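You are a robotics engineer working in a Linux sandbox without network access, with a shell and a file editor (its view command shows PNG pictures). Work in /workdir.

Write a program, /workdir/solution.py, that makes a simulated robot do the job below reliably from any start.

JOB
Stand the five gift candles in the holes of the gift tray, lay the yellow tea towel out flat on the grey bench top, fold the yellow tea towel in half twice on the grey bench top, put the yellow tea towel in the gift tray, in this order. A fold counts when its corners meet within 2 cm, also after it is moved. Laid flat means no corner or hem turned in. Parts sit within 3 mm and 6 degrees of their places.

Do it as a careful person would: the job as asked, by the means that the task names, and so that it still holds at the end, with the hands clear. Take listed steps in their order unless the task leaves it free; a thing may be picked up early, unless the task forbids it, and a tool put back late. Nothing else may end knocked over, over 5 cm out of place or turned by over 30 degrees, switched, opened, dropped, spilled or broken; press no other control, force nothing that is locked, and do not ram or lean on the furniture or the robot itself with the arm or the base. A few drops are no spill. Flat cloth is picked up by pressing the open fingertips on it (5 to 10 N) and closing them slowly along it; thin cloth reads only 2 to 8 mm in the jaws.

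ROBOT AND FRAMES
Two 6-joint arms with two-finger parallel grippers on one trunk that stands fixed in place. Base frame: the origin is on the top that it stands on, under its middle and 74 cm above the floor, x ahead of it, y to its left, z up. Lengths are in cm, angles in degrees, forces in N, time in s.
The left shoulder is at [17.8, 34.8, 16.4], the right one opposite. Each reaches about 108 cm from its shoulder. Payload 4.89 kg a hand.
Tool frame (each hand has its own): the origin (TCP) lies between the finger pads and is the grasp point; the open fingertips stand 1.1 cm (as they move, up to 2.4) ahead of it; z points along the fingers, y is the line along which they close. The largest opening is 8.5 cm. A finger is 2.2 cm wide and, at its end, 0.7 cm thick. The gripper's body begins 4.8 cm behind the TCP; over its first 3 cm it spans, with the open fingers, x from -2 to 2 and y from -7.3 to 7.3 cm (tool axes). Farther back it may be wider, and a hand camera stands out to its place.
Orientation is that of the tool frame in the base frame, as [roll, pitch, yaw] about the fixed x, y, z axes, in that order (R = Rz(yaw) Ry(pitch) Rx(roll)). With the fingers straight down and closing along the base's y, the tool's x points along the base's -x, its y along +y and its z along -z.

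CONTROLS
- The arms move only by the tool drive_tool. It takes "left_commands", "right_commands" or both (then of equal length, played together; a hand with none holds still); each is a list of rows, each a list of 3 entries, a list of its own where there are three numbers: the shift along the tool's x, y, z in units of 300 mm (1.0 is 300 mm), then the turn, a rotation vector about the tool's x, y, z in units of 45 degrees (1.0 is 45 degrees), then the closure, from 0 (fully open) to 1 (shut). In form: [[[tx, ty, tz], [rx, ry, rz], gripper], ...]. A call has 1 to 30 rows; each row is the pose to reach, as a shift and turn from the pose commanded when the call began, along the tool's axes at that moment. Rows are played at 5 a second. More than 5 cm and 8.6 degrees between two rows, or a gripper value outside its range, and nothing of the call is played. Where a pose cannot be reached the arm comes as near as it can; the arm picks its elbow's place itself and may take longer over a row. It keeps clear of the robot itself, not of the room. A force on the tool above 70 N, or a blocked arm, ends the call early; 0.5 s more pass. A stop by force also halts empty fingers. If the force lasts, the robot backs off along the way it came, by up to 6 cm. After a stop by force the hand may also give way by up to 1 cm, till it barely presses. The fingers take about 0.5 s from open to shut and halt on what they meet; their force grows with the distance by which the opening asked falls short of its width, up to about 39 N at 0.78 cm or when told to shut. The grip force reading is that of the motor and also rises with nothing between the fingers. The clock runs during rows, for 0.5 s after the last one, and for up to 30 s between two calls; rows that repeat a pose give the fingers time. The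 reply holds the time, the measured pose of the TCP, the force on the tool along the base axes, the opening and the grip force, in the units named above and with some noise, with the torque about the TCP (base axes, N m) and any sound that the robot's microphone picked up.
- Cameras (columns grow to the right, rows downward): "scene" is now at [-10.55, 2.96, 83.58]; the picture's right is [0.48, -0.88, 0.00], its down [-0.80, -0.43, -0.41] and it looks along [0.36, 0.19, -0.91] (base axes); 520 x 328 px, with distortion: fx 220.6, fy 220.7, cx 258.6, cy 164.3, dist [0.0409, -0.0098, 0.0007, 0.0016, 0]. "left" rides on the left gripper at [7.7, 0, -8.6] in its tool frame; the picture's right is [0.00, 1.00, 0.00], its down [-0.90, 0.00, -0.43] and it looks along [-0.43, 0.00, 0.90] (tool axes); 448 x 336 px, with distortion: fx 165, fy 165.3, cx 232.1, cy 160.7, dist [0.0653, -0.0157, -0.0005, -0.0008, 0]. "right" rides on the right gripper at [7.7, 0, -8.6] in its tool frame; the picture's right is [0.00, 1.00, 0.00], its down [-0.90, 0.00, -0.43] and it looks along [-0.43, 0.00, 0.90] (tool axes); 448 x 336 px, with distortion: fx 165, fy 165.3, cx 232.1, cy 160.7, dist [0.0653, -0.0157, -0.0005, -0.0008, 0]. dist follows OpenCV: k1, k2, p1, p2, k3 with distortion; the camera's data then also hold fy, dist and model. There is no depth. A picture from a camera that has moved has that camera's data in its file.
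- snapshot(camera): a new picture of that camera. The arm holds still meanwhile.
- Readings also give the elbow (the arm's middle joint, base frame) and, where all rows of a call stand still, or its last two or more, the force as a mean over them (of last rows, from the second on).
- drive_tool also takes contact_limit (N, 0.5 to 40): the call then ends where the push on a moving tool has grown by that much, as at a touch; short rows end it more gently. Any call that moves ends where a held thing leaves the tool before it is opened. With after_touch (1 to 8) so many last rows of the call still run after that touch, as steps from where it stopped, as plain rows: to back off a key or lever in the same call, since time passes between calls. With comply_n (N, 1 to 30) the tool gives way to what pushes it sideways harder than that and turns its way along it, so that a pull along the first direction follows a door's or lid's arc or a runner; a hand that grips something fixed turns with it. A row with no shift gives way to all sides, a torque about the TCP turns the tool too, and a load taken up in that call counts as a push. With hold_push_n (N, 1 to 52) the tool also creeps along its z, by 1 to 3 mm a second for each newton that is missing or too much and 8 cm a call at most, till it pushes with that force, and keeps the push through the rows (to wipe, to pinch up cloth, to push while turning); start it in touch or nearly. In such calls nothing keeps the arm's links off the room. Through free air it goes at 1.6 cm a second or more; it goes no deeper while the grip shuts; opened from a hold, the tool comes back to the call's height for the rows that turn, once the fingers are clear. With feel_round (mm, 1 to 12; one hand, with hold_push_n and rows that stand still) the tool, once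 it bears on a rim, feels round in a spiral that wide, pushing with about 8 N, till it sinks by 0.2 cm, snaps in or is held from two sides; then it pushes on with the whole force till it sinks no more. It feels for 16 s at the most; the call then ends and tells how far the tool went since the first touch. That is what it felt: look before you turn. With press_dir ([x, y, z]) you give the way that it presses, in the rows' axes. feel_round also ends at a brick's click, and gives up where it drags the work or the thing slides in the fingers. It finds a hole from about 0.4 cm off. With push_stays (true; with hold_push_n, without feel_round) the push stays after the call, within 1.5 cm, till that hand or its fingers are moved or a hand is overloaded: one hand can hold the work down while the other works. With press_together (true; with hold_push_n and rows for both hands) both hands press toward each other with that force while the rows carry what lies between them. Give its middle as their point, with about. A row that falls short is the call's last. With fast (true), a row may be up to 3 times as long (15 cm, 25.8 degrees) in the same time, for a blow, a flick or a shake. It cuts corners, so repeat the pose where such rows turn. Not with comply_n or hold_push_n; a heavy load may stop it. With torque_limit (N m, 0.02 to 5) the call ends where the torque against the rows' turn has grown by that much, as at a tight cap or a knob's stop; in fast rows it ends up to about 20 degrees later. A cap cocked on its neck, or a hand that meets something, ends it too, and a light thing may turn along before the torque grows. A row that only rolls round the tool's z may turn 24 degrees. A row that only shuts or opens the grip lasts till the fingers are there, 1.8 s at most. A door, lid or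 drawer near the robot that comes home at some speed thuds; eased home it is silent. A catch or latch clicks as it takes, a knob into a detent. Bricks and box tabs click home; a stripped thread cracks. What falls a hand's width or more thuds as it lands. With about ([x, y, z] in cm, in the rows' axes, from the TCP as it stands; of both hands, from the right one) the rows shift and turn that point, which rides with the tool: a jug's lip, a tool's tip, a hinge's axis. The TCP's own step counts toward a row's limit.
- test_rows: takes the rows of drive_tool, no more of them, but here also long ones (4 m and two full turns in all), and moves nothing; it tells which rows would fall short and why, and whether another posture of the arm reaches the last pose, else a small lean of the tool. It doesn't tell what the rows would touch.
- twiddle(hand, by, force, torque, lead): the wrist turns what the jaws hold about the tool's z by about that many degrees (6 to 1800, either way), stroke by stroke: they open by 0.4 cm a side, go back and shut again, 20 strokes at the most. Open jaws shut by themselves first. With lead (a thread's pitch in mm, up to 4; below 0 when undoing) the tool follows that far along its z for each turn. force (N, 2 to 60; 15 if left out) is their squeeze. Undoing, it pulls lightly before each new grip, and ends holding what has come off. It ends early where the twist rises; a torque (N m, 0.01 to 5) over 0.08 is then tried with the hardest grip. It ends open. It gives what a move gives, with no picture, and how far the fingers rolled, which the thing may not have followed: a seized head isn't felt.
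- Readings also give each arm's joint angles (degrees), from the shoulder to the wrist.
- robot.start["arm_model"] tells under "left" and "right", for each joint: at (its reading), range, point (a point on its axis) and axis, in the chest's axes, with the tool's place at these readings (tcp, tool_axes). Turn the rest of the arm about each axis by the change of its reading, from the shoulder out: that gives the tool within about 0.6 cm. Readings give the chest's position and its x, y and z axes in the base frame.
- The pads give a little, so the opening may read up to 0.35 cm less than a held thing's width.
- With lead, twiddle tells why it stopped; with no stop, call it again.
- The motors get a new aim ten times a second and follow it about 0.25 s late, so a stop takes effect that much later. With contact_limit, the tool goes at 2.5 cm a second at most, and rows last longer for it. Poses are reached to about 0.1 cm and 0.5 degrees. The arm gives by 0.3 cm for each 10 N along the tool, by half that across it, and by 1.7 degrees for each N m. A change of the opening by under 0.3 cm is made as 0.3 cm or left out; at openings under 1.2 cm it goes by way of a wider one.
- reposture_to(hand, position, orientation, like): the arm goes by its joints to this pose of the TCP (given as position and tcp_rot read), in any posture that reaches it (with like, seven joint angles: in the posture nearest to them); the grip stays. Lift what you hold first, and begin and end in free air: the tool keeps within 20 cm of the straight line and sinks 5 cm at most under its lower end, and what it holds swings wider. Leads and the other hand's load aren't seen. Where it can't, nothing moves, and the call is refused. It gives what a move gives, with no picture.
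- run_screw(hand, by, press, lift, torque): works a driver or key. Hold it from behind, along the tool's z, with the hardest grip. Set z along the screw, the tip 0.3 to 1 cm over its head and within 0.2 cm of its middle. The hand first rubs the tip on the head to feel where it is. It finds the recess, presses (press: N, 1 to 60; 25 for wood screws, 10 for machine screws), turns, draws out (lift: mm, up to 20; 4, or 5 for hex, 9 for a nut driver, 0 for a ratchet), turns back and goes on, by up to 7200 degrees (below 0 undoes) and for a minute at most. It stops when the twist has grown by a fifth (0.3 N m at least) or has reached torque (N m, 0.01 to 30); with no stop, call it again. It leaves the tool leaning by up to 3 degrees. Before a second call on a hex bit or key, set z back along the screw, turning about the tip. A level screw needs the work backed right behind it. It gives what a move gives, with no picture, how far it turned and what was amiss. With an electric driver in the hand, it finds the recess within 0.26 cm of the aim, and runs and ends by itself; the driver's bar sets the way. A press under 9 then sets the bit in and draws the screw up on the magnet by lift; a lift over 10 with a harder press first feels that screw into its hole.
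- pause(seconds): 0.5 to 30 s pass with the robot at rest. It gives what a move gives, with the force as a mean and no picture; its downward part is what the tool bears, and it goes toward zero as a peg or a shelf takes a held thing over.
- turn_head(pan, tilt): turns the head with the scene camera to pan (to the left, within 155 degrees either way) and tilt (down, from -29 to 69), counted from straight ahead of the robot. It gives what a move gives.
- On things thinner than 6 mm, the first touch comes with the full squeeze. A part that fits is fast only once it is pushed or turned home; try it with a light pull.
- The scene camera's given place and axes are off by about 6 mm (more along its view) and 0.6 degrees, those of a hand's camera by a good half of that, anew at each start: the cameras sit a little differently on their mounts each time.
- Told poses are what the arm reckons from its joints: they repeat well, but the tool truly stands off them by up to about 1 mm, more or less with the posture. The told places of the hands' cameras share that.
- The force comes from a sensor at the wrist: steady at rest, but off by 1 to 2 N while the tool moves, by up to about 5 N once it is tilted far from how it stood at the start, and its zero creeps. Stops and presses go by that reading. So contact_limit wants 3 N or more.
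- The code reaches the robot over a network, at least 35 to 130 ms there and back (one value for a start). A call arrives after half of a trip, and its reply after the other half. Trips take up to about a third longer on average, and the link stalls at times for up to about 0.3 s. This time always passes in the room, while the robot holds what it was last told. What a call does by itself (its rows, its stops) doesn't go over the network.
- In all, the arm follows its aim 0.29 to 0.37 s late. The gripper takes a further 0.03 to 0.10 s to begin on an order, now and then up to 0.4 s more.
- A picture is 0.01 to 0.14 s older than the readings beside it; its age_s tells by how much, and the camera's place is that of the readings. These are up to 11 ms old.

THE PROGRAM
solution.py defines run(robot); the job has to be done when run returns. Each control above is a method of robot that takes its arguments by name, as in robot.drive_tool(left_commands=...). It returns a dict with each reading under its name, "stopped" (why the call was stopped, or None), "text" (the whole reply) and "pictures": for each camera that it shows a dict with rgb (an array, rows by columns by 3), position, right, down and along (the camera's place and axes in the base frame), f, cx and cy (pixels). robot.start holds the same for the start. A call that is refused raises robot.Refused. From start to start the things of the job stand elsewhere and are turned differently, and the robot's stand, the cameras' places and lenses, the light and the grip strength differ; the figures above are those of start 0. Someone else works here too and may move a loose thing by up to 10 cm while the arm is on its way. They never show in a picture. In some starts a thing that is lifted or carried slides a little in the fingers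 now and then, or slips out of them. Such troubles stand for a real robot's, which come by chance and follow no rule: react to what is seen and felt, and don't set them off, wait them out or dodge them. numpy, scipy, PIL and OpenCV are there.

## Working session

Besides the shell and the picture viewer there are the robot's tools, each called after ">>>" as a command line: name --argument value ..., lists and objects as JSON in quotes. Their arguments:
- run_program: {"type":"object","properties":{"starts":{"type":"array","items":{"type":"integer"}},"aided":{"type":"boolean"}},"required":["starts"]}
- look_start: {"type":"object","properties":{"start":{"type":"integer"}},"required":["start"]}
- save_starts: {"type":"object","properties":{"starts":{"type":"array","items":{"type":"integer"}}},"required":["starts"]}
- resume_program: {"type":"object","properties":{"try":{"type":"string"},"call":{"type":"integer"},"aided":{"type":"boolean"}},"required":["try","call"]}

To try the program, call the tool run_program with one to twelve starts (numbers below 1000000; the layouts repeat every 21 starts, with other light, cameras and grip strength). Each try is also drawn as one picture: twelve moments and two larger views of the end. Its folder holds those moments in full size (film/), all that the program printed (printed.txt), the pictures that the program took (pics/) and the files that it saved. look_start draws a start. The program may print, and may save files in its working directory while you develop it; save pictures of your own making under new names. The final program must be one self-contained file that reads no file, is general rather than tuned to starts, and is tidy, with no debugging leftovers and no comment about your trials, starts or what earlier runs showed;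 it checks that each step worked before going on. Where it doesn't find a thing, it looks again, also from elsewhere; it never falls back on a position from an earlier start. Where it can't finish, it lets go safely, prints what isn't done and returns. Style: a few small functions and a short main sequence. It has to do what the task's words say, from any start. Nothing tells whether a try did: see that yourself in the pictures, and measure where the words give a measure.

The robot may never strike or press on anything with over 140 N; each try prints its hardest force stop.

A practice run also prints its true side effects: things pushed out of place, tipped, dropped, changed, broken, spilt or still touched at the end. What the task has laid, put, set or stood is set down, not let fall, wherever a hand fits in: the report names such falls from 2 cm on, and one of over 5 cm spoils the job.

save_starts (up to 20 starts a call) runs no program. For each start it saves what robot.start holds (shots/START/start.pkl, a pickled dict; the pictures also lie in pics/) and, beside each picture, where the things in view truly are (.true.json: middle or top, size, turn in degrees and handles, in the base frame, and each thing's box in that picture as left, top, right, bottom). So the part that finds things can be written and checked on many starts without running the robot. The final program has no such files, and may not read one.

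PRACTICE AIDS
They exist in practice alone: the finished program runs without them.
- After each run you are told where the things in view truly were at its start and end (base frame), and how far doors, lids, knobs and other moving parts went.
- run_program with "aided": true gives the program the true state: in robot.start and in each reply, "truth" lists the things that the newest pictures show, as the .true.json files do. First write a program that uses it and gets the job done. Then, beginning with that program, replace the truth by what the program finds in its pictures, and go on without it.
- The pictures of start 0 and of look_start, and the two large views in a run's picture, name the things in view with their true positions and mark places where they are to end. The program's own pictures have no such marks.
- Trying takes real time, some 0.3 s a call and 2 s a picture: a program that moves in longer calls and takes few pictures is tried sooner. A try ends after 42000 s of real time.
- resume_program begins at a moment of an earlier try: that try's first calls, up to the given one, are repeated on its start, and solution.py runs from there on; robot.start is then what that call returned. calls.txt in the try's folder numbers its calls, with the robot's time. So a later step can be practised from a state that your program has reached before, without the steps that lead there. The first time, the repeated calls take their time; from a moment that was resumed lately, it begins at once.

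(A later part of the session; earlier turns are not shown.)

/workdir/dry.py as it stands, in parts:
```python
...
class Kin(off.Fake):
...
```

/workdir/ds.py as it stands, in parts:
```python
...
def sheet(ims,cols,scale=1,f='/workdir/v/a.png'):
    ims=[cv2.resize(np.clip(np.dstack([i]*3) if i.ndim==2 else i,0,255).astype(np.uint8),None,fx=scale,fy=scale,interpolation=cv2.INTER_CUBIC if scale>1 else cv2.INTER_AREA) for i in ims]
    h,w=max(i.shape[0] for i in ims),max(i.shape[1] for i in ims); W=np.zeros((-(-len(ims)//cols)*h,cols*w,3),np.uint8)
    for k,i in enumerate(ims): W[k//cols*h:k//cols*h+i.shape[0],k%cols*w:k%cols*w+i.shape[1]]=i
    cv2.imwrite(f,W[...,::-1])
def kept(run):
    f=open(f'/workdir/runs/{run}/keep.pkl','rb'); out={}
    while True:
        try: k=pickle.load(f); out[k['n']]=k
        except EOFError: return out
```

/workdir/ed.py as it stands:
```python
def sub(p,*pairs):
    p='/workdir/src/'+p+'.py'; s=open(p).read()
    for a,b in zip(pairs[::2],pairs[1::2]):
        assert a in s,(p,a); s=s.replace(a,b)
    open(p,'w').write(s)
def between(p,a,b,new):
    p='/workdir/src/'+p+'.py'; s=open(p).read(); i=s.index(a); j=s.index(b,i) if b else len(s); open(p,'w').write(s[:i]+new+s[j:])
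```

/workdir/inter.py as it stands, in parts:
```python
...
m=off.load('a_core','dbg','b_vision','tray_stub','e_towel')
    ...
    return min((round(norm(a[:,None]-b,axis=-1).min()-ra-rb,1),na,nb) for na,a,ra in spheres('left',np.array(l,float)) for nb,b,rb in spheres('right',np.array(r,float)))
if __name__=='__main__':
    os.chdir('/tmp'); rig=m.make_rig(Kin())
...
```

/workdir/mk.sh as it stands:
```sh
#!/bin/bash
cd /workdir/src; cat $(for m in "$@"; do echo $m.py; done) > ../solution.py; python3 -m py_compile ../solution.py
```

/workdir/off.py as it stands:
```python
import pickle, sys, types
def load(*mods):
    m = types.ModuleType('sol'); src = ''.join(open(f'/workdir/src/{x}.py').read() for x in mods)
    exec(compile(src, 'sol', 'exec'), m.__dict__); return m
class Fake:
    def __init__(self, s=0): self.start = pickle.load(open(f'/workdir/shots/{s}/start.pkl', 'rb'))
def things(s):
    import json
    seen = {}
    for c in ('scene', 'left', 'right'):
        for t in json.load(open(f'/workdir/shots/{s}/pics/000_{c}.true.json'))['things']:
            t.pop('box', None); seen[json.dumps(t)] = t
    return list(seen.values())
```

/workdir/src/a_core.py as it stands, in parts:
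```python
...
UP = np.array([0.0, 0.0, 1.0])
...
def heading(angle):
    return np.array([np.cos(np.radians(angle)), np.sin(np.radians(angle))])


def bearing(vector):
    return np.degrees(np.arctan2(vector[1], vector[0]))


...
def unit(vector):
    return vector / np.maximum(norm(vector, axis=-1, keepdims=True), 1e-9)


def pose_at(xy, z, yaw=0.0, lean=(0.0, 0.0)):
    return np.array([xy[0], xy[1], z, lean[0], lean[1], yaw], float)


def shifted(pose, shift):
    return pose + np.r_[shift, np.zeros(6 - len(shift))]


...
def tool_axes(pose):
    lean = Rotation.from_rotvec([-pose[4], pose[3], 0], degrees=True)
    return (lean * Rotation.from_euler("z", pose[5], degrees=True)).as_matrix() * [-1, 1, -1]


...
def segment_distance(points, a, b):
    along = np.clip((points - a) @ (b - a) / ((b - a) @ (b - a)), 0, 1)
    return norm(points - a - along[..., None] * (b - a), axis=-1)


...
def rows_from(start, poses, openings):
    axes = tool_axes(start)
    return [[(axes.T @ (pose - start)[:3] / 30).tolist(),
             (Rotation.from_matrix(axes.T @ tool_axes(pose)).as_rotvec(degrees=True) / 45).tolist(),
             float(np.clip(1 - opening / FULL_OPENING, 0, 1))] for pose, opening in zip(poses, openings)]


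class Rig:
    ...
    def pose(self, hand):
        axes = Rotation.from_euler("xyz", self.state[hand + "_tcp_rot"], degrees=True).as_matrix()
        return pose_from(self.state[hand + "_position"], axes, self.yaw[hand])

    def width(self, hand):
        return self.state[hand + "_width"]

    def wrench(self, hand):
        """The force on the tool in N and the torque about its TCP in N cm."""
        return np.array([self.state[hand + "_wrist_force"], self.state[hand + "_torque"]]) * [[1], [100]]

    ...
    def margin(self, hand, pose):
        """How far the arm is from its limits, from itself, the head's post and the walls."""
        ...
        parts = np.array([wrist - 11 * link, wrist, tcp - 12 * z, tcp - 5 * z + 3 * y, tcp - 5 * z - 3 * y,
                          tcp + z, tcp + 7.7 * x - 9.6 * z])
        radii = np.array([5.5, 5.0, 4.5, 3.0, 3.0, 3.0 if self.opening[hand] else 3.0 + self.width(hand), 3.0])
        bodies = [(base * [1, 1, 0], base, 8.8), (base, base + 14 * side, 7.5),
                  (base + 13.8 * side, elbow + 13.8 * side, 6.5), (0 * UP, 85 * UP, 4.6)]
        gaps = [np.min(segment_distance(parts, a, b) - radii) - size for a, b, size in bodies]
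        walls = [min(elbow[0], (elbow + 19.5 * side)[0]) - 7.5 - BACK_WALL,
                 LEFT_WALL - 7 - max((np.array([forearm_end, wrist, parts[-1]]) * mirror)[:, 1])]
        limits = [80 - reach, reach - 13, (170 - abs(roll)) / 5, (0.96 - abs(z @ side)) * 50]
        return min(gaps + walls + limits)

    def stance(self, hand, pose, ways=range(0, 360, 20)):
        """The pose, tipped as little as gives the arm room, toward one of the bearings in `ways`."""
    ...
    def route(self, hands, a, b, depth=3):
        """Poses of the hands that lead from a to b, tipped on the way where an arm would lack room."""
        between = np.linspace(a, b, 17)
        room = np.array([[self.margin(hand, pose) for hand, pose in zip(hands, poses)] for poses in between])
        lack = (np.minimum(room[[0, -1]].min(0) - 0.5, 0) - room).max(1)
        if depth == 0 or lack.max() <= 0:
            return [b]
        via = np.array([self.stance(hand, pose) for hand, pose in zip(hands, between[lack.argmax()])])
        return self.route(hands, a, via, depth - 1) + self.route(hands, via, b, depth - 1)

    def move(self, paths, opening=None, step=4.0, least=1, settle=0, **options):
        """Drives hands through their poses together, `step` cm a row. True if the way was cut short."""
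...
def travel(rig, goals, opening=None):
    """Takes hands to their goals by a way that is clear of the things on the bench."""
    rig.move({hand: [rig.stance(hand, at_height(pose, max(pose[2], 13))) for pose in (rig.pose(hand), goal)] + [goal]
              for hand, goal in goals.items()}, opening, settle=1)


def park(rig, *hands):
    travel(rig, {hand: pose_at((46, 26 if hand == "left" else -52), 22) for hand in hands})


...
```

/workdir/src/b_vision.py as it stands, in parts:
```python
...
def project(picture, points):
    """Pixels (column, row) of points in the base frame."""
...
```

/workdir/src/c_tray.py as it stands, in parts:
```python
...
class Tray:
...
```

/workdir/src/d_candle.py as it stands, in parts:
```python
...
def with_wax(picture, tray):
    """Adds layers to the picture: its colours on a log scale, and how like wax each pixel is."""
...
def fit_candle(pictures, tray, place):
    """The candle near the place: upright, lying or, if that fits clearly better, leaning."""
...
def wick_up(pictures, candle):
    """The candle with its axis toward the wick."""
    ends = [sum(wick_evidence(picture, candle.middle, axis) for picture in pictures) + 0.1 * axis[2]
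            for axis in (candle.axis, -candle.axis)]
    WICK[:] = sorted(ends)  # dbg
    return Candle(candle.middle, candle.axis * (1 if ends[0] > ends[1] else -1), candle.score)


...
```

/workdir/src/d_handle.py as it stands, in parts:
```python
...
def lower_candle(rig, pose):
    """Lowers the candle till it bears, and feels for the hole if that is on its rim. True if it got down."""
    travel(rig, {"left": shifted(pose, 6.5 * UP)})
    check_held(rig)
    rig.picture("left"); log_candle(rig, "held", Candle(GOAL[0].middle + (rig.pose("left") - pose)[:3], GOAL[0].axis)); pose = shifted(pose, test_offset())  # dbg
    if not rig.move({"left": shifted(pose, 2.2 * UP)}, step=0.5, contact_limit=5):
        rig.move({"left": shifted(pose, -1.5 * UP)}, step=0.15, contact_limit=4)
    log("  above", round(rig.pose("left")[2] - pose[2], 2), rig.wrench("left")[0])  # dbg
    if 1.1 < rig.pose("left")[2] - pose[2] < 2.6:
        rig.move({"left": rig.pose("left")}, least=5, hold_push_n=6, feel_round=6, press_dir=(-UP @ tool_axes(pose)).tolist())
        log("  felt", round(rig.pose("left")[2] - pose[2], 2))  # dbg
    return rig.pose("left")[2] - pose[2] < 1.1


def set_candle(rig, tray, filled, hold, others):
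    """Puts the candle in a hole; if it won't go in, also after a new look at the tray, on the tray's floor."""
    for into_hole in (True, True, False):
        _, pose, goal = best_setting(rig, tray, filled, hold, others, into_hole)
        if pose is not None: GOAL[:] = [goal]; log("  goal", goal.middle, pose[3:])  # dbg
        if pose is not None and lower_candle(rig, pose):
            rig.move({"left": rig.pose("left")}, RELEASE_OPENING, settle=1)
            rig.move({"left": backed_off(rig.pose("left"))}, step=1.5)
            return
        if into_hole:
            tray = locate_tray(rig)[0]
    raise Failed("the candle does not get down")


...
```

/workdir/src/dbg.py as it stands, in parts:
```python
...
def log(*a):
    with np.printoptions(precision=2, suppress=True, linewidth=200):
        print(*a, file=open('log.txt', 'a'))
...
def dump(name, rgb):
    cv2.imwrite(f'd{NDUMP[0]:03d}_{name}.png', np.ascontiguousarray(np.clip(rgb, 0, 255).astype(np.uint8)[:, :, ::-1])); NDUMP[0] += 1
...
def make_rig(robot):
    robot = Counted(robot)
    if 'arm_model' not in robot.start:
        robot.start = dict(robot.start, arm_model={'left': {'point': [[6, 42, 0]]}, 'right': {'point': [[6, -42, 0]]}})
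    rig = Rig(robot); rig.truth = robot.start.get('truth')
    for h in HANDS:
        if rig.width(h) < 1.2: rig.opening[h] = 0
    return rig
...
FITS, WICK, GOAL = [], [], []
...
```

View /workdir/runs/030_start31/film.png

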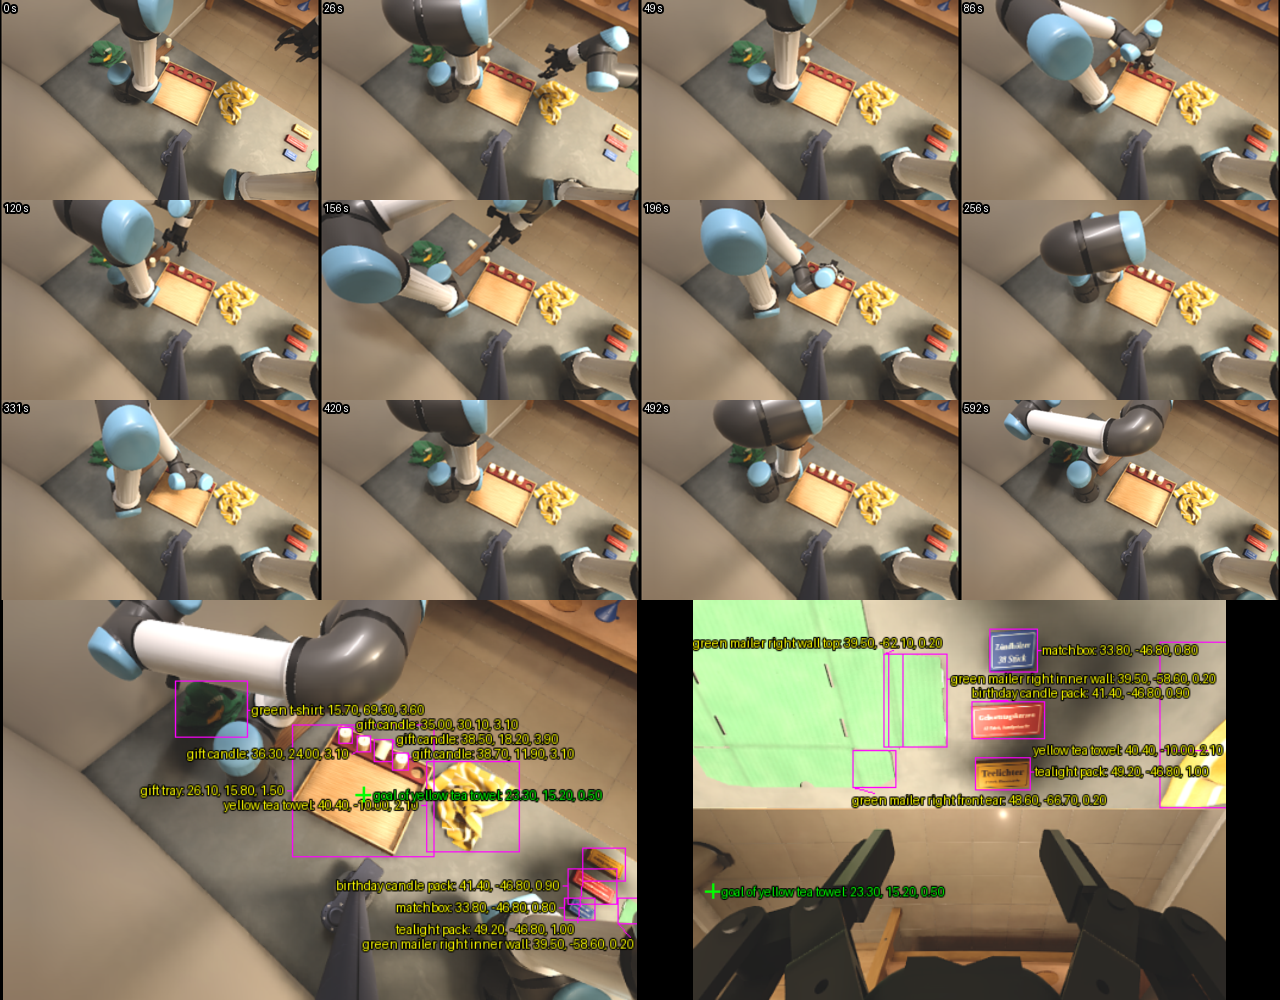

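```bash
cd /workdir && cat > src/x11.py <<'E'
import re
def run(robot):
    rig = make_rig(robot); rng = np.random.default_rng(int(abs(robot.start['pictures']['left']['f']) * 1000)); out = []
    park(rig, 'right')
    for xy, yaw in (((36, 58), 0), ((36, 58), 80), ((34, 58), 160), ((36, 36), 130), ((36, 36), 30), ((36, 36), -70), ((30, 15), -120), ((30, 15), -20), ((30, 15), 80)):
        travel(rig, {'left': pose_at(xy, 14, yaw)}, 6.2); a = rig.pose('left'); n = 0
        for _ in range(2000):
            b = pose_at((rng.uniform(10, 24), xy[1] + rng.uniform(-18, 6 if xy[1] > 50 else 18)), rng.choice([3.5, 3.5, 8, 13, 18]), yaw + rng.uniform(-45, 45), rng.uniform(0, 58) * heading(rng.uniform(0, 360)))
            way = np.linspace(a, b, 41); m = np.array([rig.margin('left', p) for p in way])
            if m.min() > 1: continue
            first = max(np.argmax(m < 0.5) - 9, 1); last = np.argmax(m < -4) if m.min() < -4 else 40
            if last <= first: continue
            poses = np.r_[np.linspace(a, way[first], 6)[1:], np.linspace(way[first], way[last], 26)[1:]]
            text = robot.test_rows(left_commands=rows_from(a, poses, [6.2] * 30))['text']
            out.append((poses, text)); n += 1
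            if n == 22: break
    pickle.dump(out, open('rows.pkl', 'wb'))
E
./mk.sh a_core dbg b_vision x11; cat ds.py
```

```text
import pickle, glob, numpy as np, cv2
DS={int(f.split('start')[1].split('/')[0]):pickle.load(open(f,'rb')) for f in sorted(glob.glob('/workdir/runs/024_*/views.pkl'))}
def true(D,name):
    return list({tuple(t['centre']):t for p in D.values() if p for t in p['truth'] if t['name']==name and 'centre' in t}.values())
def sheet(ims,cols,scale=1,f='/workdir/v/a.png'):
    ims=[cv2.resize(np.clip(np.dstack([i]*3) if i.ndim==2 else i,0,255).astype(np.uint8),None,fx=scale,fy=scale,interpolation=cv2.INTER_CUBIC if scale>1 else cv2.INTER_AREA) for i in ims]
    h,w=max(i.shape[0] for i in ims),max(i.shape[1] for i in ims); W=np.zeros((-(-len(ims)//cols)*h,cols*w,3),np.uint8)
    for k,i in enumerate(ims): W[k//cols*h:k//cols*h+i.shape[0],k%cols*w:k%cols*w+i.shape[1]]=i
    cv2.imwrite(f,W[...,::-1])
def kept(run):
    f=open(f'/workdir/runs/{run}/keep.pkl','rb'); out={}
    while True:
        try: k=pickle.load(f); out[k['n']]=k
        except EOFError: return out
```

>>> run_program --starts '[0,1,3]' --aided true

```text
start 0: the program ran to its end; ended at 60 s after 208 calls; force stops 0; side effects: none; picture: runs/031_start0/film.png
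truly, at the start (base frame, cm): gift tray middle [33.3, 18.9, 1.5], turned 99.0 degrees; gift candle middle [47.7, 43.4, 3.5], turned -168.0 degrees; gift candle middle [39.5, 46.7, 3.5], turned 89.0 degrees; gift candle middle [18.2, 48.7, 3.5], turned 90.0 degrees; gift candle middle [29.9, 45.8, 3.5], turned -149.0 degrees; gift candle middle [20.6, 40.1, 2.6], turned 84.0 degrees; yellow tea towel middle [34.6, -14.5, 1.9], its own corners [[24.3, -20.6, 0.1], [30.4, -13.4, 0.1], [32.1, -1.0, 4.6], [46.0, -18.6, 0.1]], 22% lying open; grey bench top top [15.7, -10.4, 0.0], turned -90.0 degrees; gift tray top [33.8, 16.0, 0.5], turned 99.0 degrees; green t-shirt middle [15.7, 69.3, 3.6], its own corners (two of the hem, then the upper outer ends) [[23.6, 69.0, 0.3], [16.1, 67.1, 0.2], [13.8, 79.3, 0.1], [21.6, 62.2, 0.3]], the middle of its top edge [6.3, 74.6, 0.2], 18% lying open; candle board middle [32.7, 46.9, 0.5], turned 89.0 degrees; tealight pack middle [49.2, -46.8, 1.0], turned 93.0 degrees; birthday candle pack middle [41.4, -46.8, 0.9], turned 93.0 degrees; matchbox middle [33.8, -46.8, 0.8], turned 93.0 degrees
truly, at the end (base frame, cm): gift tray middle [33.3, 18.9, 1.5], turned 99.0 degrees; gift candle middle [47.7, 43.4, 3.5], turned -168.0 degrees; gift candle middle [39.5, 46.7, 3.5], turned 89.0 degrees; gift candle middle [18.2, 48.7, 3.5], turned 90.0 degrees; gift candle middle [29.9, 45.8, 3.5], turned -149.0 degrees; gift candle middle [20.6, 40.1, 2.6], turned 84.0 degrees; yellow tea towel middle [34.6, -14.5, 1.9], its own corners [[24.3, -20.6, 0.1], [30.4, -13.4, 0.1], [32.1, -1.0, 4.6], [46.0, -18.6, 0.1]], 22% lying open; grey bench top top [15.7, -10.4, 0.0], turned -90.0 degrees; gift tray top [33.8, 16.0, 0.5], turned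 99.0 degrees; tealight pack middle [49.2, -46.8, 1.0], turned 93.0 degrees; birthday candle pack middle [41.4, -46.8, 0.9], turned 93.0 degrees; green mailer right inner wall middle [39.5, -58.6, 0.2], turned to 0.0 degrees (shut 90.0, open 0.0); green mailer right wall top middle [39.5, -62.1, 0.2], turned to 0.0 degrees (shut 90.0, open 0.0); matchbox middle [33.8, -46.8, 0.8], turned 93.0 degrees; green mailer right front ear middle [48.6, -66.7, 0.2], turned to -0.0 degrees (shut 90.0, open 0.0); green mailer right outer wall middle [39.5, -65.7, 0.2], turned to -0.0 degrees (shut 90.0, open 0.0)
truly, parts that move: green mailer right inner wall turns from 90 (shut) to 0 (open) degrees: 0 at the start, 0 to 0 on the way, 0 at the end; green mailer right wall top turns from 90 (shut) to 0 (open) degrees: 0 at the start, 0 to 0 on the way, 0 at the end; green mailer right front ear turns from 90 (shut) to 0 (open) degrees: -0 at the start, -0 to -0 on the way, -0 at the end; green mailer right outer wall turns from 90 (shut) to 0 (open) degrees: -0 at the start, -0 to -0 on the way, -0 at the end

start 1: the program ran to its end; ended at 51 s after 208 calls; force stops 0; side effects: none; picture: runs/031_start1/film.png
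truly, at the start (base frame, cm): gift tray middle [35.3, 21.2, 1.5], turned -86.0 degrees; gift candle middle [49.9, 48.5, 3.5], turned 97.0 degrees; gift candle middle [43.1, 47.7, 3.5], turned 97.0 degrees; gift candle middle [36.4, 46.8, 3.5], turned 97.0 degrees; gift candle middle [29.6, 46.0, 3.5], turned 97.0 degrees; gift candle middle [23.9, 46.5, 3.5], turned 119.0 degrees; yellow tea towel middle [39.0, -8.9, 2.1], its own corners [[28.8, -15.9, 0.1], [33.8, -7.3, 0.1], [34.6, -0.3, 0.9], [53.5, -11.9, 0.1]], 24% lying open; grey bench top top [15.7, -10.4, 0.0], turned -90.0 degrees; gift tray top [35.1, 24.1, 0.5], turned -86.0 degrees; green t-shirt middle [15.7, 69.3, 3.6], its own corners (two of the hem, then the upper outer ends) [[23.6, 69.0, 0.3], [16.1, 67.1, 0.2], [13.8, 79.3, 0.1], [21.6, 62.2, 0.3]], the middle of its top edge [6.3, 74.6, 0.2], 18% lying open; candle board middle [36.4, 46.8, 0.5], turned 97.0 degrees
truly, at the end (base frame, cm): gift tray middle [35.3, 21.2, 1.5], turned -86.0 degrees; gift candle middle [49.9, 48.5, 3.5], turned 97.0 degrees; gift candle middle [43.1, 47.7, 3.5], turned 97.0 degrees; gift candle middle [36.4, 46.8, 3.5], turned 97.0 degrees; gift candle middle [29.6, 46.0, 3.5], turned 97.0 degrees; gift candle middle [23.9, 46.5, 3.5], turned 119.0 degrees; yellow tea towel middle [39.0, -8.9, 2.1], its own corners [[28.8, -15.9, 0.1], [33.8, -7.3, 0.1], [34.6, -0.3, 0.9], [53.5, -11.9, 0.1]], 24% lying open; grey bench top top [15.7, -10.4, 0.0], turned -90.0 degrees; gift tray top [35.1, 24.1, 0.5], turned -86.0 degrees; tealight pack middle [49.2, -46.8, 1.0], turned 93.0 degrees; birthday candle pack middle [41.4, -46.8, 0.9], turned 93.0 degrees; green mailer right inner wall middle [39.5, -58.6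, 0.2], turned to 0.0 degrees (shut 90.0, open 0.0); green mailer right wall top middle [39.5, -62.1, 0.2], turned to 0.0 degrees (shut 90.0, open 0.0); matchbox middle [33.8, -46.8, 0.8], turned 93.0 degrees; green mailer right front ear middle [48.6, -66.7, 0.2], turned to -0.0 degrees (shut 90.0, open 0.0); green mailer right outer wall middle [39.5, -65.7, 0.2], turned to -0.0 degrees (shut 90.0, open 0.0)
truly, parts that move: green mailer right inner wall turns from 90 (shut) to 0 (open) degrees: 0 at the start, 0 to 0 on the way, 0 at the end; green mailer right wall top turns from 90 (shut) to 0 (open) degrees: 0 at the start, 0 to 0 on the way, 0 at the end; green mailer right outer wall turns from 90 (shut) to 0 (open) degrees: -0 at the start, -0 to -0 on the way, -0 at the end; green mailer right front ear turns from 90 (shut) to 0 (open) degrees: -0 at the start, -0 to -0 on the way, -0 at the end

start 3: the program ran to its end; ended at 46 s after 208 calls; force stops 0; side effects: none; picture: runs/031_start3/film.png
truly, at the start (base frame, cm): gift tray middle [29.6, 10.3, 1.5], turned 60.0 degrees; gift candle middle [50.9, 46.9, 3.5], turned 97.0 degrees; gift candle middle [44.4, 37.1, 1.9], turned 2.0 degrees; gift candle middle [37.8, 53.0, 1.9], turned 4.0 degrees; gift candle middle [32.2, 36.6, 1.9], turned -173.0 degrees; gift candle middle [17.4, 30.1, 1.9], turned 87.0 degrees; yellow tea towel middle [35.5, -19.3, 2.1], its own corners [[24.1, -24.9, 0.1], [31.1, -18.0, 0.1], [35.5, -11.6, 4.8], [52.5, -25.9, 0.2]], 24% lying open; grey bench top top [15.7, -10.4, 0.0], turned -90.0 degrees; gift tray top [28.2, 7.7, 0.5], turned 60.0 degrees; tealight pack middle [49.2, -46.8, 1.0], turned 93.0 degrees; birthday candle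 pack middle [41.4, -46.8, 0.9], turned 93.0 degrees; matchbox middle [33.8, -46.8, 0.8], turned 93.0 degrees; green mailer right inner wall middle [39.5, -58.6, 0.2], turned to 0.0 degrees (shut 90.0, open 0.0); green mailer right front ear middle [48.6, -66.7, 0.2], turned to -0.0 degrees (shut 90.0, open 0.0); green mailer right wall top middle [39.5, -62.1, 0.2], turned to 0.0 degrees (shut 90.0, open 0.0)
truly, at the end (base frame, cm): gift tray middle [29.6, 10.3, 1.5], turned 60.0 degrees; gift candle middle [50.9, 46.9, 3.5], turned 97.0 degrees; gift candle middle [44.4, 37.1, 1.9], turned 2.0 degrees; gift candle middle [37.8, 53.0, 1.9], turned 4.0 degrees; gift candle middle [32.2, 36.6, 1.9], turned -173.0 degrees; gift candle middle [17.4, 30.1, 1.9], turned 87.0 degrees; yellow tea towel middle [35.5, -19.3, 2.1], its own corners [[24.1, -24.9, 0.1], [31.1, -18.0, 0.1], [35.5, -11.6, 4.8], [52.5, -25.9, 0.2]], 24% lying open; grey bench top top [15.7, -10.4, 0.0], turned -90.0 degrees; gift tray top [28.2, 7.7, 0.5], turned 60.0 degrees; tealight pack middle [49.2, -46.8, 1.0], turned 93.0 degrees; birthday candle pack middle [41.4, -46.8, 0.9], turned 93.0 degrees; green mailer right inner wall middle [39.5, -58.6, 0.2], turned to 0.0 degrees (shut 90.0, open 0.0); green mailer right wall top middle [39.5, -62.1, 0.2], turned to 0.0 degrees (shut 90.0, open 0.0); matchbox middle [33.8, -46.8, 0.8], turned 93.0 degrees; green mailer right front ear middle [48.6, -66.7, 0.2], turned to -0.0 degrees (shut 90.0, open 0.0); green mailer right outer wall middle [39.5, -65.7, 0.2], turned to -0.0 degrees (shut 90.0, open 0.0)
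truly, parts that move: green mailer right inner wall turns from 90 (shut) to 0 (open) degrees: 0 at the start, 0 to 0 on the way, 0 at the end; green mailer right front ear turns from 90 (shut) to 0 (open) degrees: -0 at the start, -0 to -0 on the way, -0 at the end; green mailer right wall top turns from 90 (shut) to 0 (open) degrees: 0 at the start, 0 to 0 on the way, 0 at the end; green mailer right outer wall turns from 90 (shut) to 0 (open) degrees: -0 at the start, -0 to -0 on the way, -0 at the end
```

```bash
cd /workdir && cat > /tmp/m2.py <<'E'
import sys,re,pickle,glob,collections; sys.path.insert(0,'/workdir')
from inter import *
os.chdir('/tmp'); rig=m.make_rig(Kin()); rig.opening['left']=6.2
np.set_printoptions(precision=1,suppress=True,linewidth=200)
D=[x for f in glob.glob('/workdir/runs/031_*/rows.pkl') for x in pickle.load(open(f,'rb'))]
if __name__=='__main__':
  seen=set()
  for p,t in D:
    k=re.sub(r'[-\d.]+(, )?','',t)[:110]
    if k not in seen: seen.add(k); print(t[:420]); print()
E
python3 /tmp/m2.py | head -30
```

```text
left hand would fall short: row 18, 19, 20, 21, 22, 23, 24, 25, 26, 27, 28, 29, 30 (row 18: the arm would meet the robot's body; short by 0.6 cm and 0.0 degrees; no clear posture reaches the last pose from here; it does with the tool turned by [-21.0, 22.0, 2.0] degrees about the base axes)

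every row is in reach

left hand would fall short: row 14, 15, 16, 17, 18, 19, 20, 21, 22, 23, 24, 25, 26, 27, 28, 29, 30 (row 14: the arm would meet the robot's body; short by 0.6 cm and 2.0 degrees; another posture of the arm reaches the last pose)

left hand would fall short: row 24, 25, 26, 27, 28, 29, 30 (row 24: joint 6 at its end (1 is at the shoulder); short by 0.8 cm and 1.0 degrees; another posture of the arm reaches the last pose)

left hand would fall short: row 29, 30 (row 29: joint 6 at its end (1 is at the shoulder); short by 0.4 cm and 1.0 degrees; no clear posture reaches the last pose from here; it does with the tool turned by [8.0, -12.0, -4.0] degrees about the base axes)
```

```bash
cd /workdir && cat > /tmp/m3.py <<'E'
from m2 import *
from scipy import optimize
free=[];hit=[]
for P,t in D:
    r=re.search(r'\(row (\d+): (.*?); short by (\S+) cm',t)
    if not r: free+=list(P[4::3]); continue
    k=int(r[1])-1; free+=list(P[4:max(k-1,0)][::-1][::3])
    if 'body' in r[2] and k>5:
        hit.append(P[k]-min(float(r[3])/max(norm((P[k]-P[k-1])[:3]),1e-3),2)*(P[k]-P[k-1]))
print(len(free),len(hit))
mh=np.array([rig.margin('left',p) for p in hit]); mf=np.array([rig.margin('left',p) for p in free])
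print('hit margins',np.quantile(mh,[0,.05,.25,.5,.75,.9,.95,1]),'free<0',(mf<0).mean())
def frames(pose):
    mirror = np.array([1, -1, 1]); base, tcp = np.array([6,-42,16.4]), pose[:3] * mirror
    x, y, z = m.tool_axes(pose).T * mirror
    wrist = tcp - 24.2 * z; radius = norm((wrist - base)[:2])
    out = np.r_[m.heading(m.bearing(wrist - base) - np.degrees(np.arcsin(min(1,13.4 / radius)))), 0]
    side = np.array([-out[1], out[0], 0]); link = m.unit(np.cross(z, side))
    fe = wrist - 10 * link - 12.7 * side
    ahead, above = (fe - base) @ out, (fe - base)[2]; reach = np.hypot(ahead, above)
    sh = np.arctan2(ahead, above) - np.arccos(min(1,(42.5 ** 2 + reach ** 2 - 39.2 ** 2) / (85 * reach)))
    elbow = base + 42.5 * (np.sin(sh) * out + np.cos(sh) * UP)
    parts=dict(fe=fe,fe2=fe-3*side,fe3=fe+4*side,w1=wrist-10*link,w1b=wrist-13*link,w=wrist,wb=wrist-3*z,t18=tcp-18*z,t12=tcp-12*z,k1=tcp-6*z+4*y,k2=tcp-6*z-4*y,f1=tcp+3*y,f2=tcp-3*y,cam=tcp+7.7*x-9.6*z,cam1=tcp+7.7*x-9.6*z+3*y,cam2=tcp+7.7*x-9.6*z-3*y)
    bodies=dict(foot=(base*[1,1,0],base*[1,1,0.5]),base=(base*[1,1,0.5],base+2*UP),sh=(base,base+14*side),sh2=(base+14*side,base+17*side),up=(base+13.8*side,elbow+13.8*side),fore=(elbow,fe),post=(0*UP,85*UP))
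    return parts,bodies,radius,reach
def dist(p):
    a,b,r,reach=frames(p); A=np.array(list(a.values()))
    return np.array([m.segment_distance(A,*s) for s in b.values()])
a,b,_,_=frames(hit[0]); an,bn=list(a),list(b)
F=np.array([dist(p) for p in free]); H=np.array([dist(p) for p in hit])
lim=np.quantile(F,0.001,axis=0)
print(an)
for n,l in zip(bn,lim): print(f'{n:5}',l)
E=H-lim; E[:,5,:8]=99; E[:,4,:5]=99
e=E.reshape(len(H),-1); print(np.quantile(e.min(1),[0,.05,.25,.5,.75,.9,.95,1]))
print(collections.Counter((bn[i//len(an)],an[i%len(an)]) for i in e.argmin(1)).most_common())
print(collections.Counter((bn[i//len(an)],an[i%len(an)]) for i in e[mh>0.5].argmin(1)).most_common())
pickle.dump((free,hit),open('/tmp/fh.pkl','wb'))
E
cd /tmp; python3 /tmp/m3.py
```

```text
4192 292
hit margins [-3.8 -2.8 -0.4  0.7  1.7  2.1  2.4  4.9] free<0 0.3368320610687023
['fe', 'fe2', 'fe3', 'w1', 'w1b', 'w', 'wb', 't18', 't12', 'k1', 'k2', 'f1', 'f2', 'cam', 'cam1', 'cam2']
foot  [21.2 21.3 21.7 25.1 23.  29.6 32.3 24.5 20.1 14.6 15.2 12.1 12.  14.5 15.2 13.1]
base  [13.8 14.  14.6 19.2 17.7 24.2 25.9 21.2 18.6 12.3 14.4 10.5 10.9 11.6 12.5 10.1]
sh    [15.2 15.4 15.2 15.2 12.6 21.6 23.7 17.9 15.3 11.7 11.1 10.2  9.6 10.3  8.5  8.7]
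sh2   [20.2 22.3 17.8 15.2 12.6 21.6 23.7 17.9 15.1 10.7  9.8  9.3  8.8  9.8  8.2  9.4]
up    [19.2 21.4 16.7 14.  11.3 21.6 23.3 17.9 15.3 11.7 11.2 10.7 10.8 10.4  8.6  9.4]
fore  [ 0.   3.   4.  12.7 12.8 16.2 15.3 13.7 13.8 13.7 17.3 18.7 21.6 10.6 11.   9.9]
post  [20.5 23.3 16.7  9.8  9.4  5.8  4.1  9.  11.7 12.  10.6 11.9 12.5  7.3  6.6  7.5]
[-1.8 -1.  -0.3 -0.   0.2  0.5  0.9  2.9]
[(('up', 'cam'), 33), (('up', 'k1'), 33), (('up', 'k2'), 27), (('base', 'fe'), 25), (('base', 'w1'), 25), (('sh', 'k1'), 24), (('up', 'f2'), 22), (('sh2', 'cam2'), 6), (('base', 'wb'), 6), (('up', 'wb'), 6), (('base', 'w1b'), 4), (('base', 'w'), 3), (('sh2', 'k2'), 3), (('foot', 't12'), 3), (('sh', 'cam2'), 3), (('base', 'cam'), 3), (('sh', 'f2'), 3), (('sh2', 't12'), 3), (('sh', 'f1'), 3), (('base', 'cam1'), 3), (('up', 'cam1'), 3), (('sh', 'cam'), 3), (('sh2', 'cam1'), 3), (('sh2', 'f2'), 3), (('base', 'f1'), 3), (('foot', 'fe'), 3), (('base', 'k1'), 3), (('up', 'f1'), 3), (('foot', 'k1'), 3), (('sh2', 'f1'), 3), (('sh2', 'wb'), 3), (('sh2', 'k1'), 3), (('sh2', 'cam'), 3), (('foot', 'f1'), 3), (('foot', 'f2'), 3), (('base', 'k2'), 3), (('sh2', 'fe2'), 3), (('foot', 'wb'), 3)]
[(('up', 'k1'), 21), (('base', 'fe'), 20), (('up', 'f2'), 20), (('up', 'k2'), 18), (('base', 'w1'), 18), (('sh', 'k1'), 15), (('base', 'wb'), 6), (('up', 'wb'), 6), (('base', 'w'), 3), (('sh2', 'k2'), 3), (('sh2', 't12'), 3), (('base', 'f1'), 3), (('foot', 'fe'), 3), (('up', 'f1'), 3), (('foot', 'k1'), 3), (('sh2', 'f1'), 3), (('sh2', 'wb'), 3), (('foot', 'f2'), 3), (('foot', 'wb'), 3)]
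```

```bash
cd /workdir && cat > /tmp/m4.py <<'E'
exec(open('/tmp/m3.py').read().split("a,b,_,_=frames(hit[0])")[0])
hit+= [np.array(p,float) for p in [(19.7,55.3,4.52,23,-10,156),(19.7,55.7,3.9,23,-10,-23),(17.1,59.7,13.27,-15,24,-16),(16.9,59.5,11.38,-17,24,-17)]]*3
a,b,_,_=frames(hit[0]); an,bn=list(a),list(b)
F=np.array([dist(p) for p in free]); H=np.array([dist(p) for p in hit])
for P,B in ((['fe','w1','t12','k1','k2','f1','f2','cam'],['foot','base','sh','up']),(['fe','w1','w1b','t12','k1','k2','f1','f2','cam'],['foot','base','sh','sh2','up'])):
    ia=[an.index(x) for x in P]; ib=[bn.index(x) for x in B]
    def mg(D,v): return (D[:,ib][:,:,ia]-v[:len(ia)]-v[len(ia):,None]).min((1,2))
    def loss(v): return np.r_[mg(H,v).clip(0)*2,mg(H,v).clip(None,0)*0.5,mg(F,v).clip(None,0)*0.3,0.3*(v-v0)]
    v0=np.r_[[5]*len(ia),[7]*len(ib)].astype(float)
    v=optimize.least_squares(loss,v0).x; print(dict(zip(P+B,v.round(1).tolist())))
    print(np.quantile(mg(H,v),[0,.05,.25,.5,.75,.9,.95,1]),(mg(F,v)<0).mean(), mg(H,v)[-4:])
    for i in np.argsort(-mg(H,v))[:12:3]: print('  ',hit[i],mg(H,v)[i].round(1),np.array(frames(hit[i])[2:]),H[i,5,8:],H[i,6].min())
E
cd /tmp; python3 /tmp/m4.py
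```

```text
4192 292
hit margins [-3.8 -2.8 -0.4  0.7  1.7  2.1  2.4  4.9] free<0 0.3368320610687023
{'fe': 7.5, 'w1': 6.7, 't12': 5.0, 'k1': 5.6, 'k2': 5.0, 'f1': 3.4, 'f2': 3.7, 'cam': 3.7, 'foot': 7.8, 'base': 6.6, 'sh': 7.1, 'up': 7.2}
[-2.4 -1.3 -0.8 -0.3 -0.2  0.1  0.2  1.8] 0.053912213740458015 [ 0.2 -0.1  0.4  0.2]
   [ 21.8  55.8  16.3   4.5 -11.3 153. ] 1.8 [19.9 22.5] [19.1 21.2 25.2 26.5 28.9 25.6 24.4 27.1] 43.526141993483066
   [ 28.4  41.7  13.7  -4.7   1.5 -64.6] 0.5 [20.4 21.6] [20.8 27.4 23.2 31.3 28.7 20.4 22.5 18.6] 37.56738768136529
   [ 28.3  41.8  13.7  -4.7   1.6 -64.6] 0.4 [20.3 21.6] [20.8 27.4 23.2 31.3 28.7 20.5 22.6 18.7] 37.57063815489313
   [ 17.1  59.7  13.3 -15.   24.  -16. ] 0.4 [27.9 27.6] [21.1 28.  23.2 31.9 28.8 22.5 24.7 20.6] 56.08746044572509
{'fe': 5.0, 'w1': 5.0, 'w1b': 5.1, 't12': 5.0, 'k1': 5.8, 'k2': 5.2, 'f1': 3.6, 'f2': 3.9, 'cam': 3.8, 'foot': 7.7, 'base': 6.2, 'sh': 6.9, 'sh2': 4.7, 'up': 7.0}
[-2.4 -1.3 -0.9 -0.5 -0.2  0.1  0.2  1.8] 0.05820610687022901 [-0.4 -0.8  0.4  0.2]
   [ 21.8  55.8  16.3   4.5 -11.3 153. ] 1.8 [19.9 22.5] [19.1 21.2 25.2 26.5 28.9 25.6 24.4 27.1] 43.526141993483066
   [ 26.4  48.2  10.1  -2.  -12.1 134.8] 0.5 [19.6 16.2] [19.3 21.7 25.2 26.8 29.1 26.  25.  27.4] 37.77511234412123
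   [ 26.3  48.1  10.1  -2.  -12.2 134.5] 0.5 [19.5 16.1] [19.3 21.6 25.2 26.8 29.1 26.  24.9 27.4] 37.62987164622604
   [ 17.1  59.7  13.3 -15.   24.  -16. ] 0.4 [27.9 27.6] [21.1 28.  23.2 31.9 28.8 22.5 24.7 20.6] 56.08746044572509
```

```bash
cd /workdir && cat ed.py && cat /tmp/pl.py && python3 - <<'E'
from ed import *
between('a_core','        parts = np.array([wrist - 11','        gaps = ','''        spread = np.outer((-1, 1), y) * (self.opening[hand] or self.width(hand)) / 2
        parts = np.array([forearm_end, wrist - 10 * link, wrist, tcp - 12 * z, tcp - 6 * z + 4 * y, tcp - 6 * z - 4 * y,
                          *(tcp + spread), tcp + z, tcp + 7.7 * x - 9.6 * z])
        radii = np.array([7.5, 6.8, 5.5, 5, 5.3, 5.3, 3.6, 3.6, 3 if self.opening[hand] else 3 + self.width(hand), 3.7])
        bodies = [(base * [1, 1, 0], base, 7.3), (base, base + 14 * side, 7.1),
                  (base + 13.8 * side, elbow + 13.8 * side, 7.2), (0 * UP, 85 * UP, 3.5)]
''')
E
sed -n 118,135p src/a_core.py; cat > /tmp/m5.py <<'E'
exec(open('/tmp/m3.py').read().split("a,b,_,_=frames(hit[0])")[0])
print(np.quantile([frames(p)[2] for p in free],[0,.01,.02,.05,.1]))
E
cd /tmp; python3 m5.py
```

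```text
def sub(p,*pairs):
    p='/workdir/src/'+p+'.py'; s=open(p).read()
    for a,b in zip(pairs[::2],pairs[1::2]):
        assert a in s,(p,a); s=s.replace(a,b)
    open(p,'w').write(s)
def between(p,a,b,new):
    p='/workdir/src/'+p+'.py'; s=open(p).read(); i=s.index(a); j=s.index(b,i) if b else len(s); open(p,'w').write(s[:i]+new+s[j:])
import sys,os,time; sys.path.insert(0,'/workdir'); os.chdir('/tmp')
from dry import *
m=off.load('a_core','dbg','b_vision','c_tray','d_candle','d_handle'); m.log=lambda *a:None
np.set_printoptions(precision=0,suppress=True,linewidth=200)
rig=m.make_rig(Kin())
for s in map(int,sys.argv[1:]):
    T=off.things(s); t=[x for x in T if x['name']=='gift tray' and 'centre' in x][0]; tray=m.Tray(t['centre'],t['yaw']); cs=[]
    for c in T:
        if c['name']=='gift candle':
            p=np.array(c['centre']); b=180 if c['tilt']<30 else 90 if p[1]>45 else -90
            if abs(p[1]-56.4)<.1: b=155
            if abs(p[1]-30.1)<.1: b=177
            if abs(p[0]-17.3)+abs(p[1]-51.8)<.2: b=117
            cs.append(m.Candle(p,np.r_[np.sin(np.radians(c['tilt']))*m.heading(b),np.cos(np.radians(c['tilt']))],0.8))
    filled=np.zeros(5,bool); out=[]; t0=time.time()
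    while cs and len(out)<12:
        c,sl,p=m.plan_grasp(rig,tray,filled,cs,cs,[])
        if sl is None: out.append(f'FAIL {[(c.middle,round(c.tilt)) for c in cs]}'); break
        cs.remove(c); e2,q,g=m.best_setting(rig,tray,filled,sl,cs); d=np.linalg.norm((tray.holes-g.middle)[:,:2],axis=1)<1; filled|=d
        if not d.any(): g.score=.7; cs.append(g)
        out.append(f"{c.tilt:.0f}/{sl[0]}({e2:.1f})"+('' if d.any() else 'S'))
    print(s,f'{(time.time()-t0)/len(out):.1f}s',*out)
        x, y, z = tool_axes(pose).T * mirror
        wrist = tcp - 24.2 * z
        radius = norm((wrist - base)[:2])
        if radius < 15:
            return radius - 35
        out = np.r_[heading(bearing(wrist - base) - np.degrees(np.arcsin(13.4 / radius))), 0]
        side = np.array([-out[1], out[0], 0])
        link = unit(np.cross(z, side))
        forearm_end = wrist - 10 * link - 12.7 * side
        ahead, above = (forearm_end - base) @ out, (forearm_end - base)[2]
        reach = np.hypot(ahead, above)
        if not 13 < reach < 80:
            return min(reach - 13, 80 - reach) - 1
        shoulder = np.arctan2(ahead, above) - np.arccos((42.5 ** 2 + reach ** 2 - 39.2 ** 2) / (85 * reach))
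        elbow = base + 42.5 * (np.sin(shoulder) * out + np.cos(shoulder) * UP)
        roll = bearing([-link @ x, np.cross(-link, x) @ z])
        spread = np.outer((-1, 1), y) * (self.opening[hand] or self.width(hand)) / 2
        parts = np.array([forearm_end, wrist - 10 * link, wrist, tcp - 12 * z, tcp - 6 * z + 4 * y, tcp - 6 * z - 4 * y,
4192 292
hit margins [-3.8 -2.8 -1.  -0.6 -0.1  0.3  0.4  2.2] free<0 0.36498091603053434
[16.  19.6 20.  21.2 22.4]
```

```bash
cd /workdir && python3 - <<'E'
from ed import *
sub('a_core','limits = [80 - reach, reach - 13,','limits = [80 - reach, reach - 13, radius - 19.8,',
'''        via = np.array([self.stance(hand, pose) for hand, pose in zip(hands, between[lack.argmax()])])
''','''        away = 8 * (len(hands) == 1 and min(a[0, 2], b[0, 2]) > 12)
        via = np.array([self.stance(hand, shifted(pose, away * unit((pose[:3] - self.base[hand])[:2])))
                        for hand, pose in zip(hands, between[lack.argmax()])])
''','tipped on the way where an arm would lack room','by a detour where an arm would lack room')
between('d_handle','    log("  above"','def set_candle','''    log("  above", round(rig.pose("left")[2] - pose[2], 2), rig.wrench("left")[0])  # dbg
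    for search in ({}, {"feel_round": 6}):
        if 0.85 < rig.pose("left")[2] - pose[2] < 2.6:
            rig.move({"left": rig.pose("left")}, least=12, hold_push_n=6, press_dir=(-UP @ tool_axes(pose)).tolist(), **search)
            log("  felt", round(rig.pose("left")[2] - pose[2], 2))  # dbg
    return rig.pose("left")[2] - pose[2] < 0.85


''')
E
python3 /tmp/pl.py 3 10 13 8 0 & cat > /tmp/k1.py <<'E'
import sys,os; sys.path.insert(0,'/workdir'); os.chdir('/tmp')
import off,ds,numpy as np,cv2
m=off.load('a_core','dbg','b_vision','c_tray','d_candle','d_handle'); m.log=lambda *a:None
np.set_printoptions(precision=2,suppress=True,linewidth=200)
k=ds.kept('030_start31')[82]; tray=m.Tray((26.81,16.26),11.7); P=[m.with_wax(p,tray) for p in k['pictures']]
print([t for t in k['truth'] if t['name']=='gift candle' and 30<t['tilt']<80])
for i in range(4):
    c=m.fit_candle(P,tray,np.array([37.2,38.1,3.])); print(*[(f.middle,f.axis,round(f.score,2)) for f in m.FITS[1:]]); w=m.wick_up(P,m.FITS[2]); print(w.axis,m.WICK)
ims=[]
for p in P:
    u,v=m.project(p,np.array([37.2,38.1,3.])).astype(int); ims.append(p['rgb'][max(v-40,0):v+40,u-40:u+40])
ds.sheet(ims,3,4)
E
python3 /tmp/k1.py; wait
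```

```text
[{'name': 'gift candle', 'centre': [37.2, 38.1, 2.9], 'size': [3.8, 3.8, 5.2], 'yaw': -165.0, 'tilt': 54, 'foot_top_z': [-0.6, 6.5]}]
(array([37.09, 37.91,  2.48]), array([-0.11, -0.99,  0.  ]), np.float32(0.59)) (array([37.26, 38.04,  3.08]), array([-0. , -0.8,  0.6]), np.float32(0.66))
[-0.  -0.8  0.6] [np.float64(-0.05957418961302812), np.float64(0.23304961902873095)]
(array([37.08, 37.91,  2.46]), array([-0.11, -0.99,  0.  ]), np.float32(0.6)) (array([37.27, 38.02,  3.09]), array([ 0. , -0.8,  0.6]), np.float32(0.66))
[ 0.  -0.8  0.6] [np.float64(-0.060212127822445095), np.float64(0.2524506374774439)]
(array([37.08, 37.9 ,  2.46]), array([-0.11, -0.99,  0.  ]), np.float32(0.6)) (array([37.26, 38.02,  3.07]), array([-0.01, -0.81,  0.59]), np.float32(0.66))
[-0.01 -0.81  0.59] [np.float64(-0.059051958841754786), np.float64(0.23324003629155338)]
(array([37.09, 37.9 ,  2.45]), array([-0.11, -0.99,  0.  ]), np.float32(0.6)) (array([37.26, 38.01,  3.07]), array([-0.01, -0.8 ,  0.59]), np.float32(0.66))
[-0.01 -0.8   0.59] [np.float64(-0.059424036034582996), np.float64(0.24167899120712175)]
3 1.6s 0/0(3.7) 90/53(2.9) 90/-53(2.8) 90/-53(2.5) 90/135(-3.3)S 90/-45(2.6)
10 1.6s 0/0(3.8) 0/15(3.7) 54/-30(3.5) 90/-53(2.9) 90/-135(-3.2)S 90/-45(2.7)
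13 1.7s 0/0(3.7) 0/15(3.6) 0/30(3.5) 90/-53(2.6) 90/53(2.6)
8 1.6s 0/0(3.8) 0/0(3.8) 20/-53(2.9) 90/-53(2.4) 90/-90(-2.2)S 90/-53(2.4)
0 1.8s 0/0(3.6) 0/0(3.5) 0/15(3.5) 0/30(3.5) 0/30(3.5)
```

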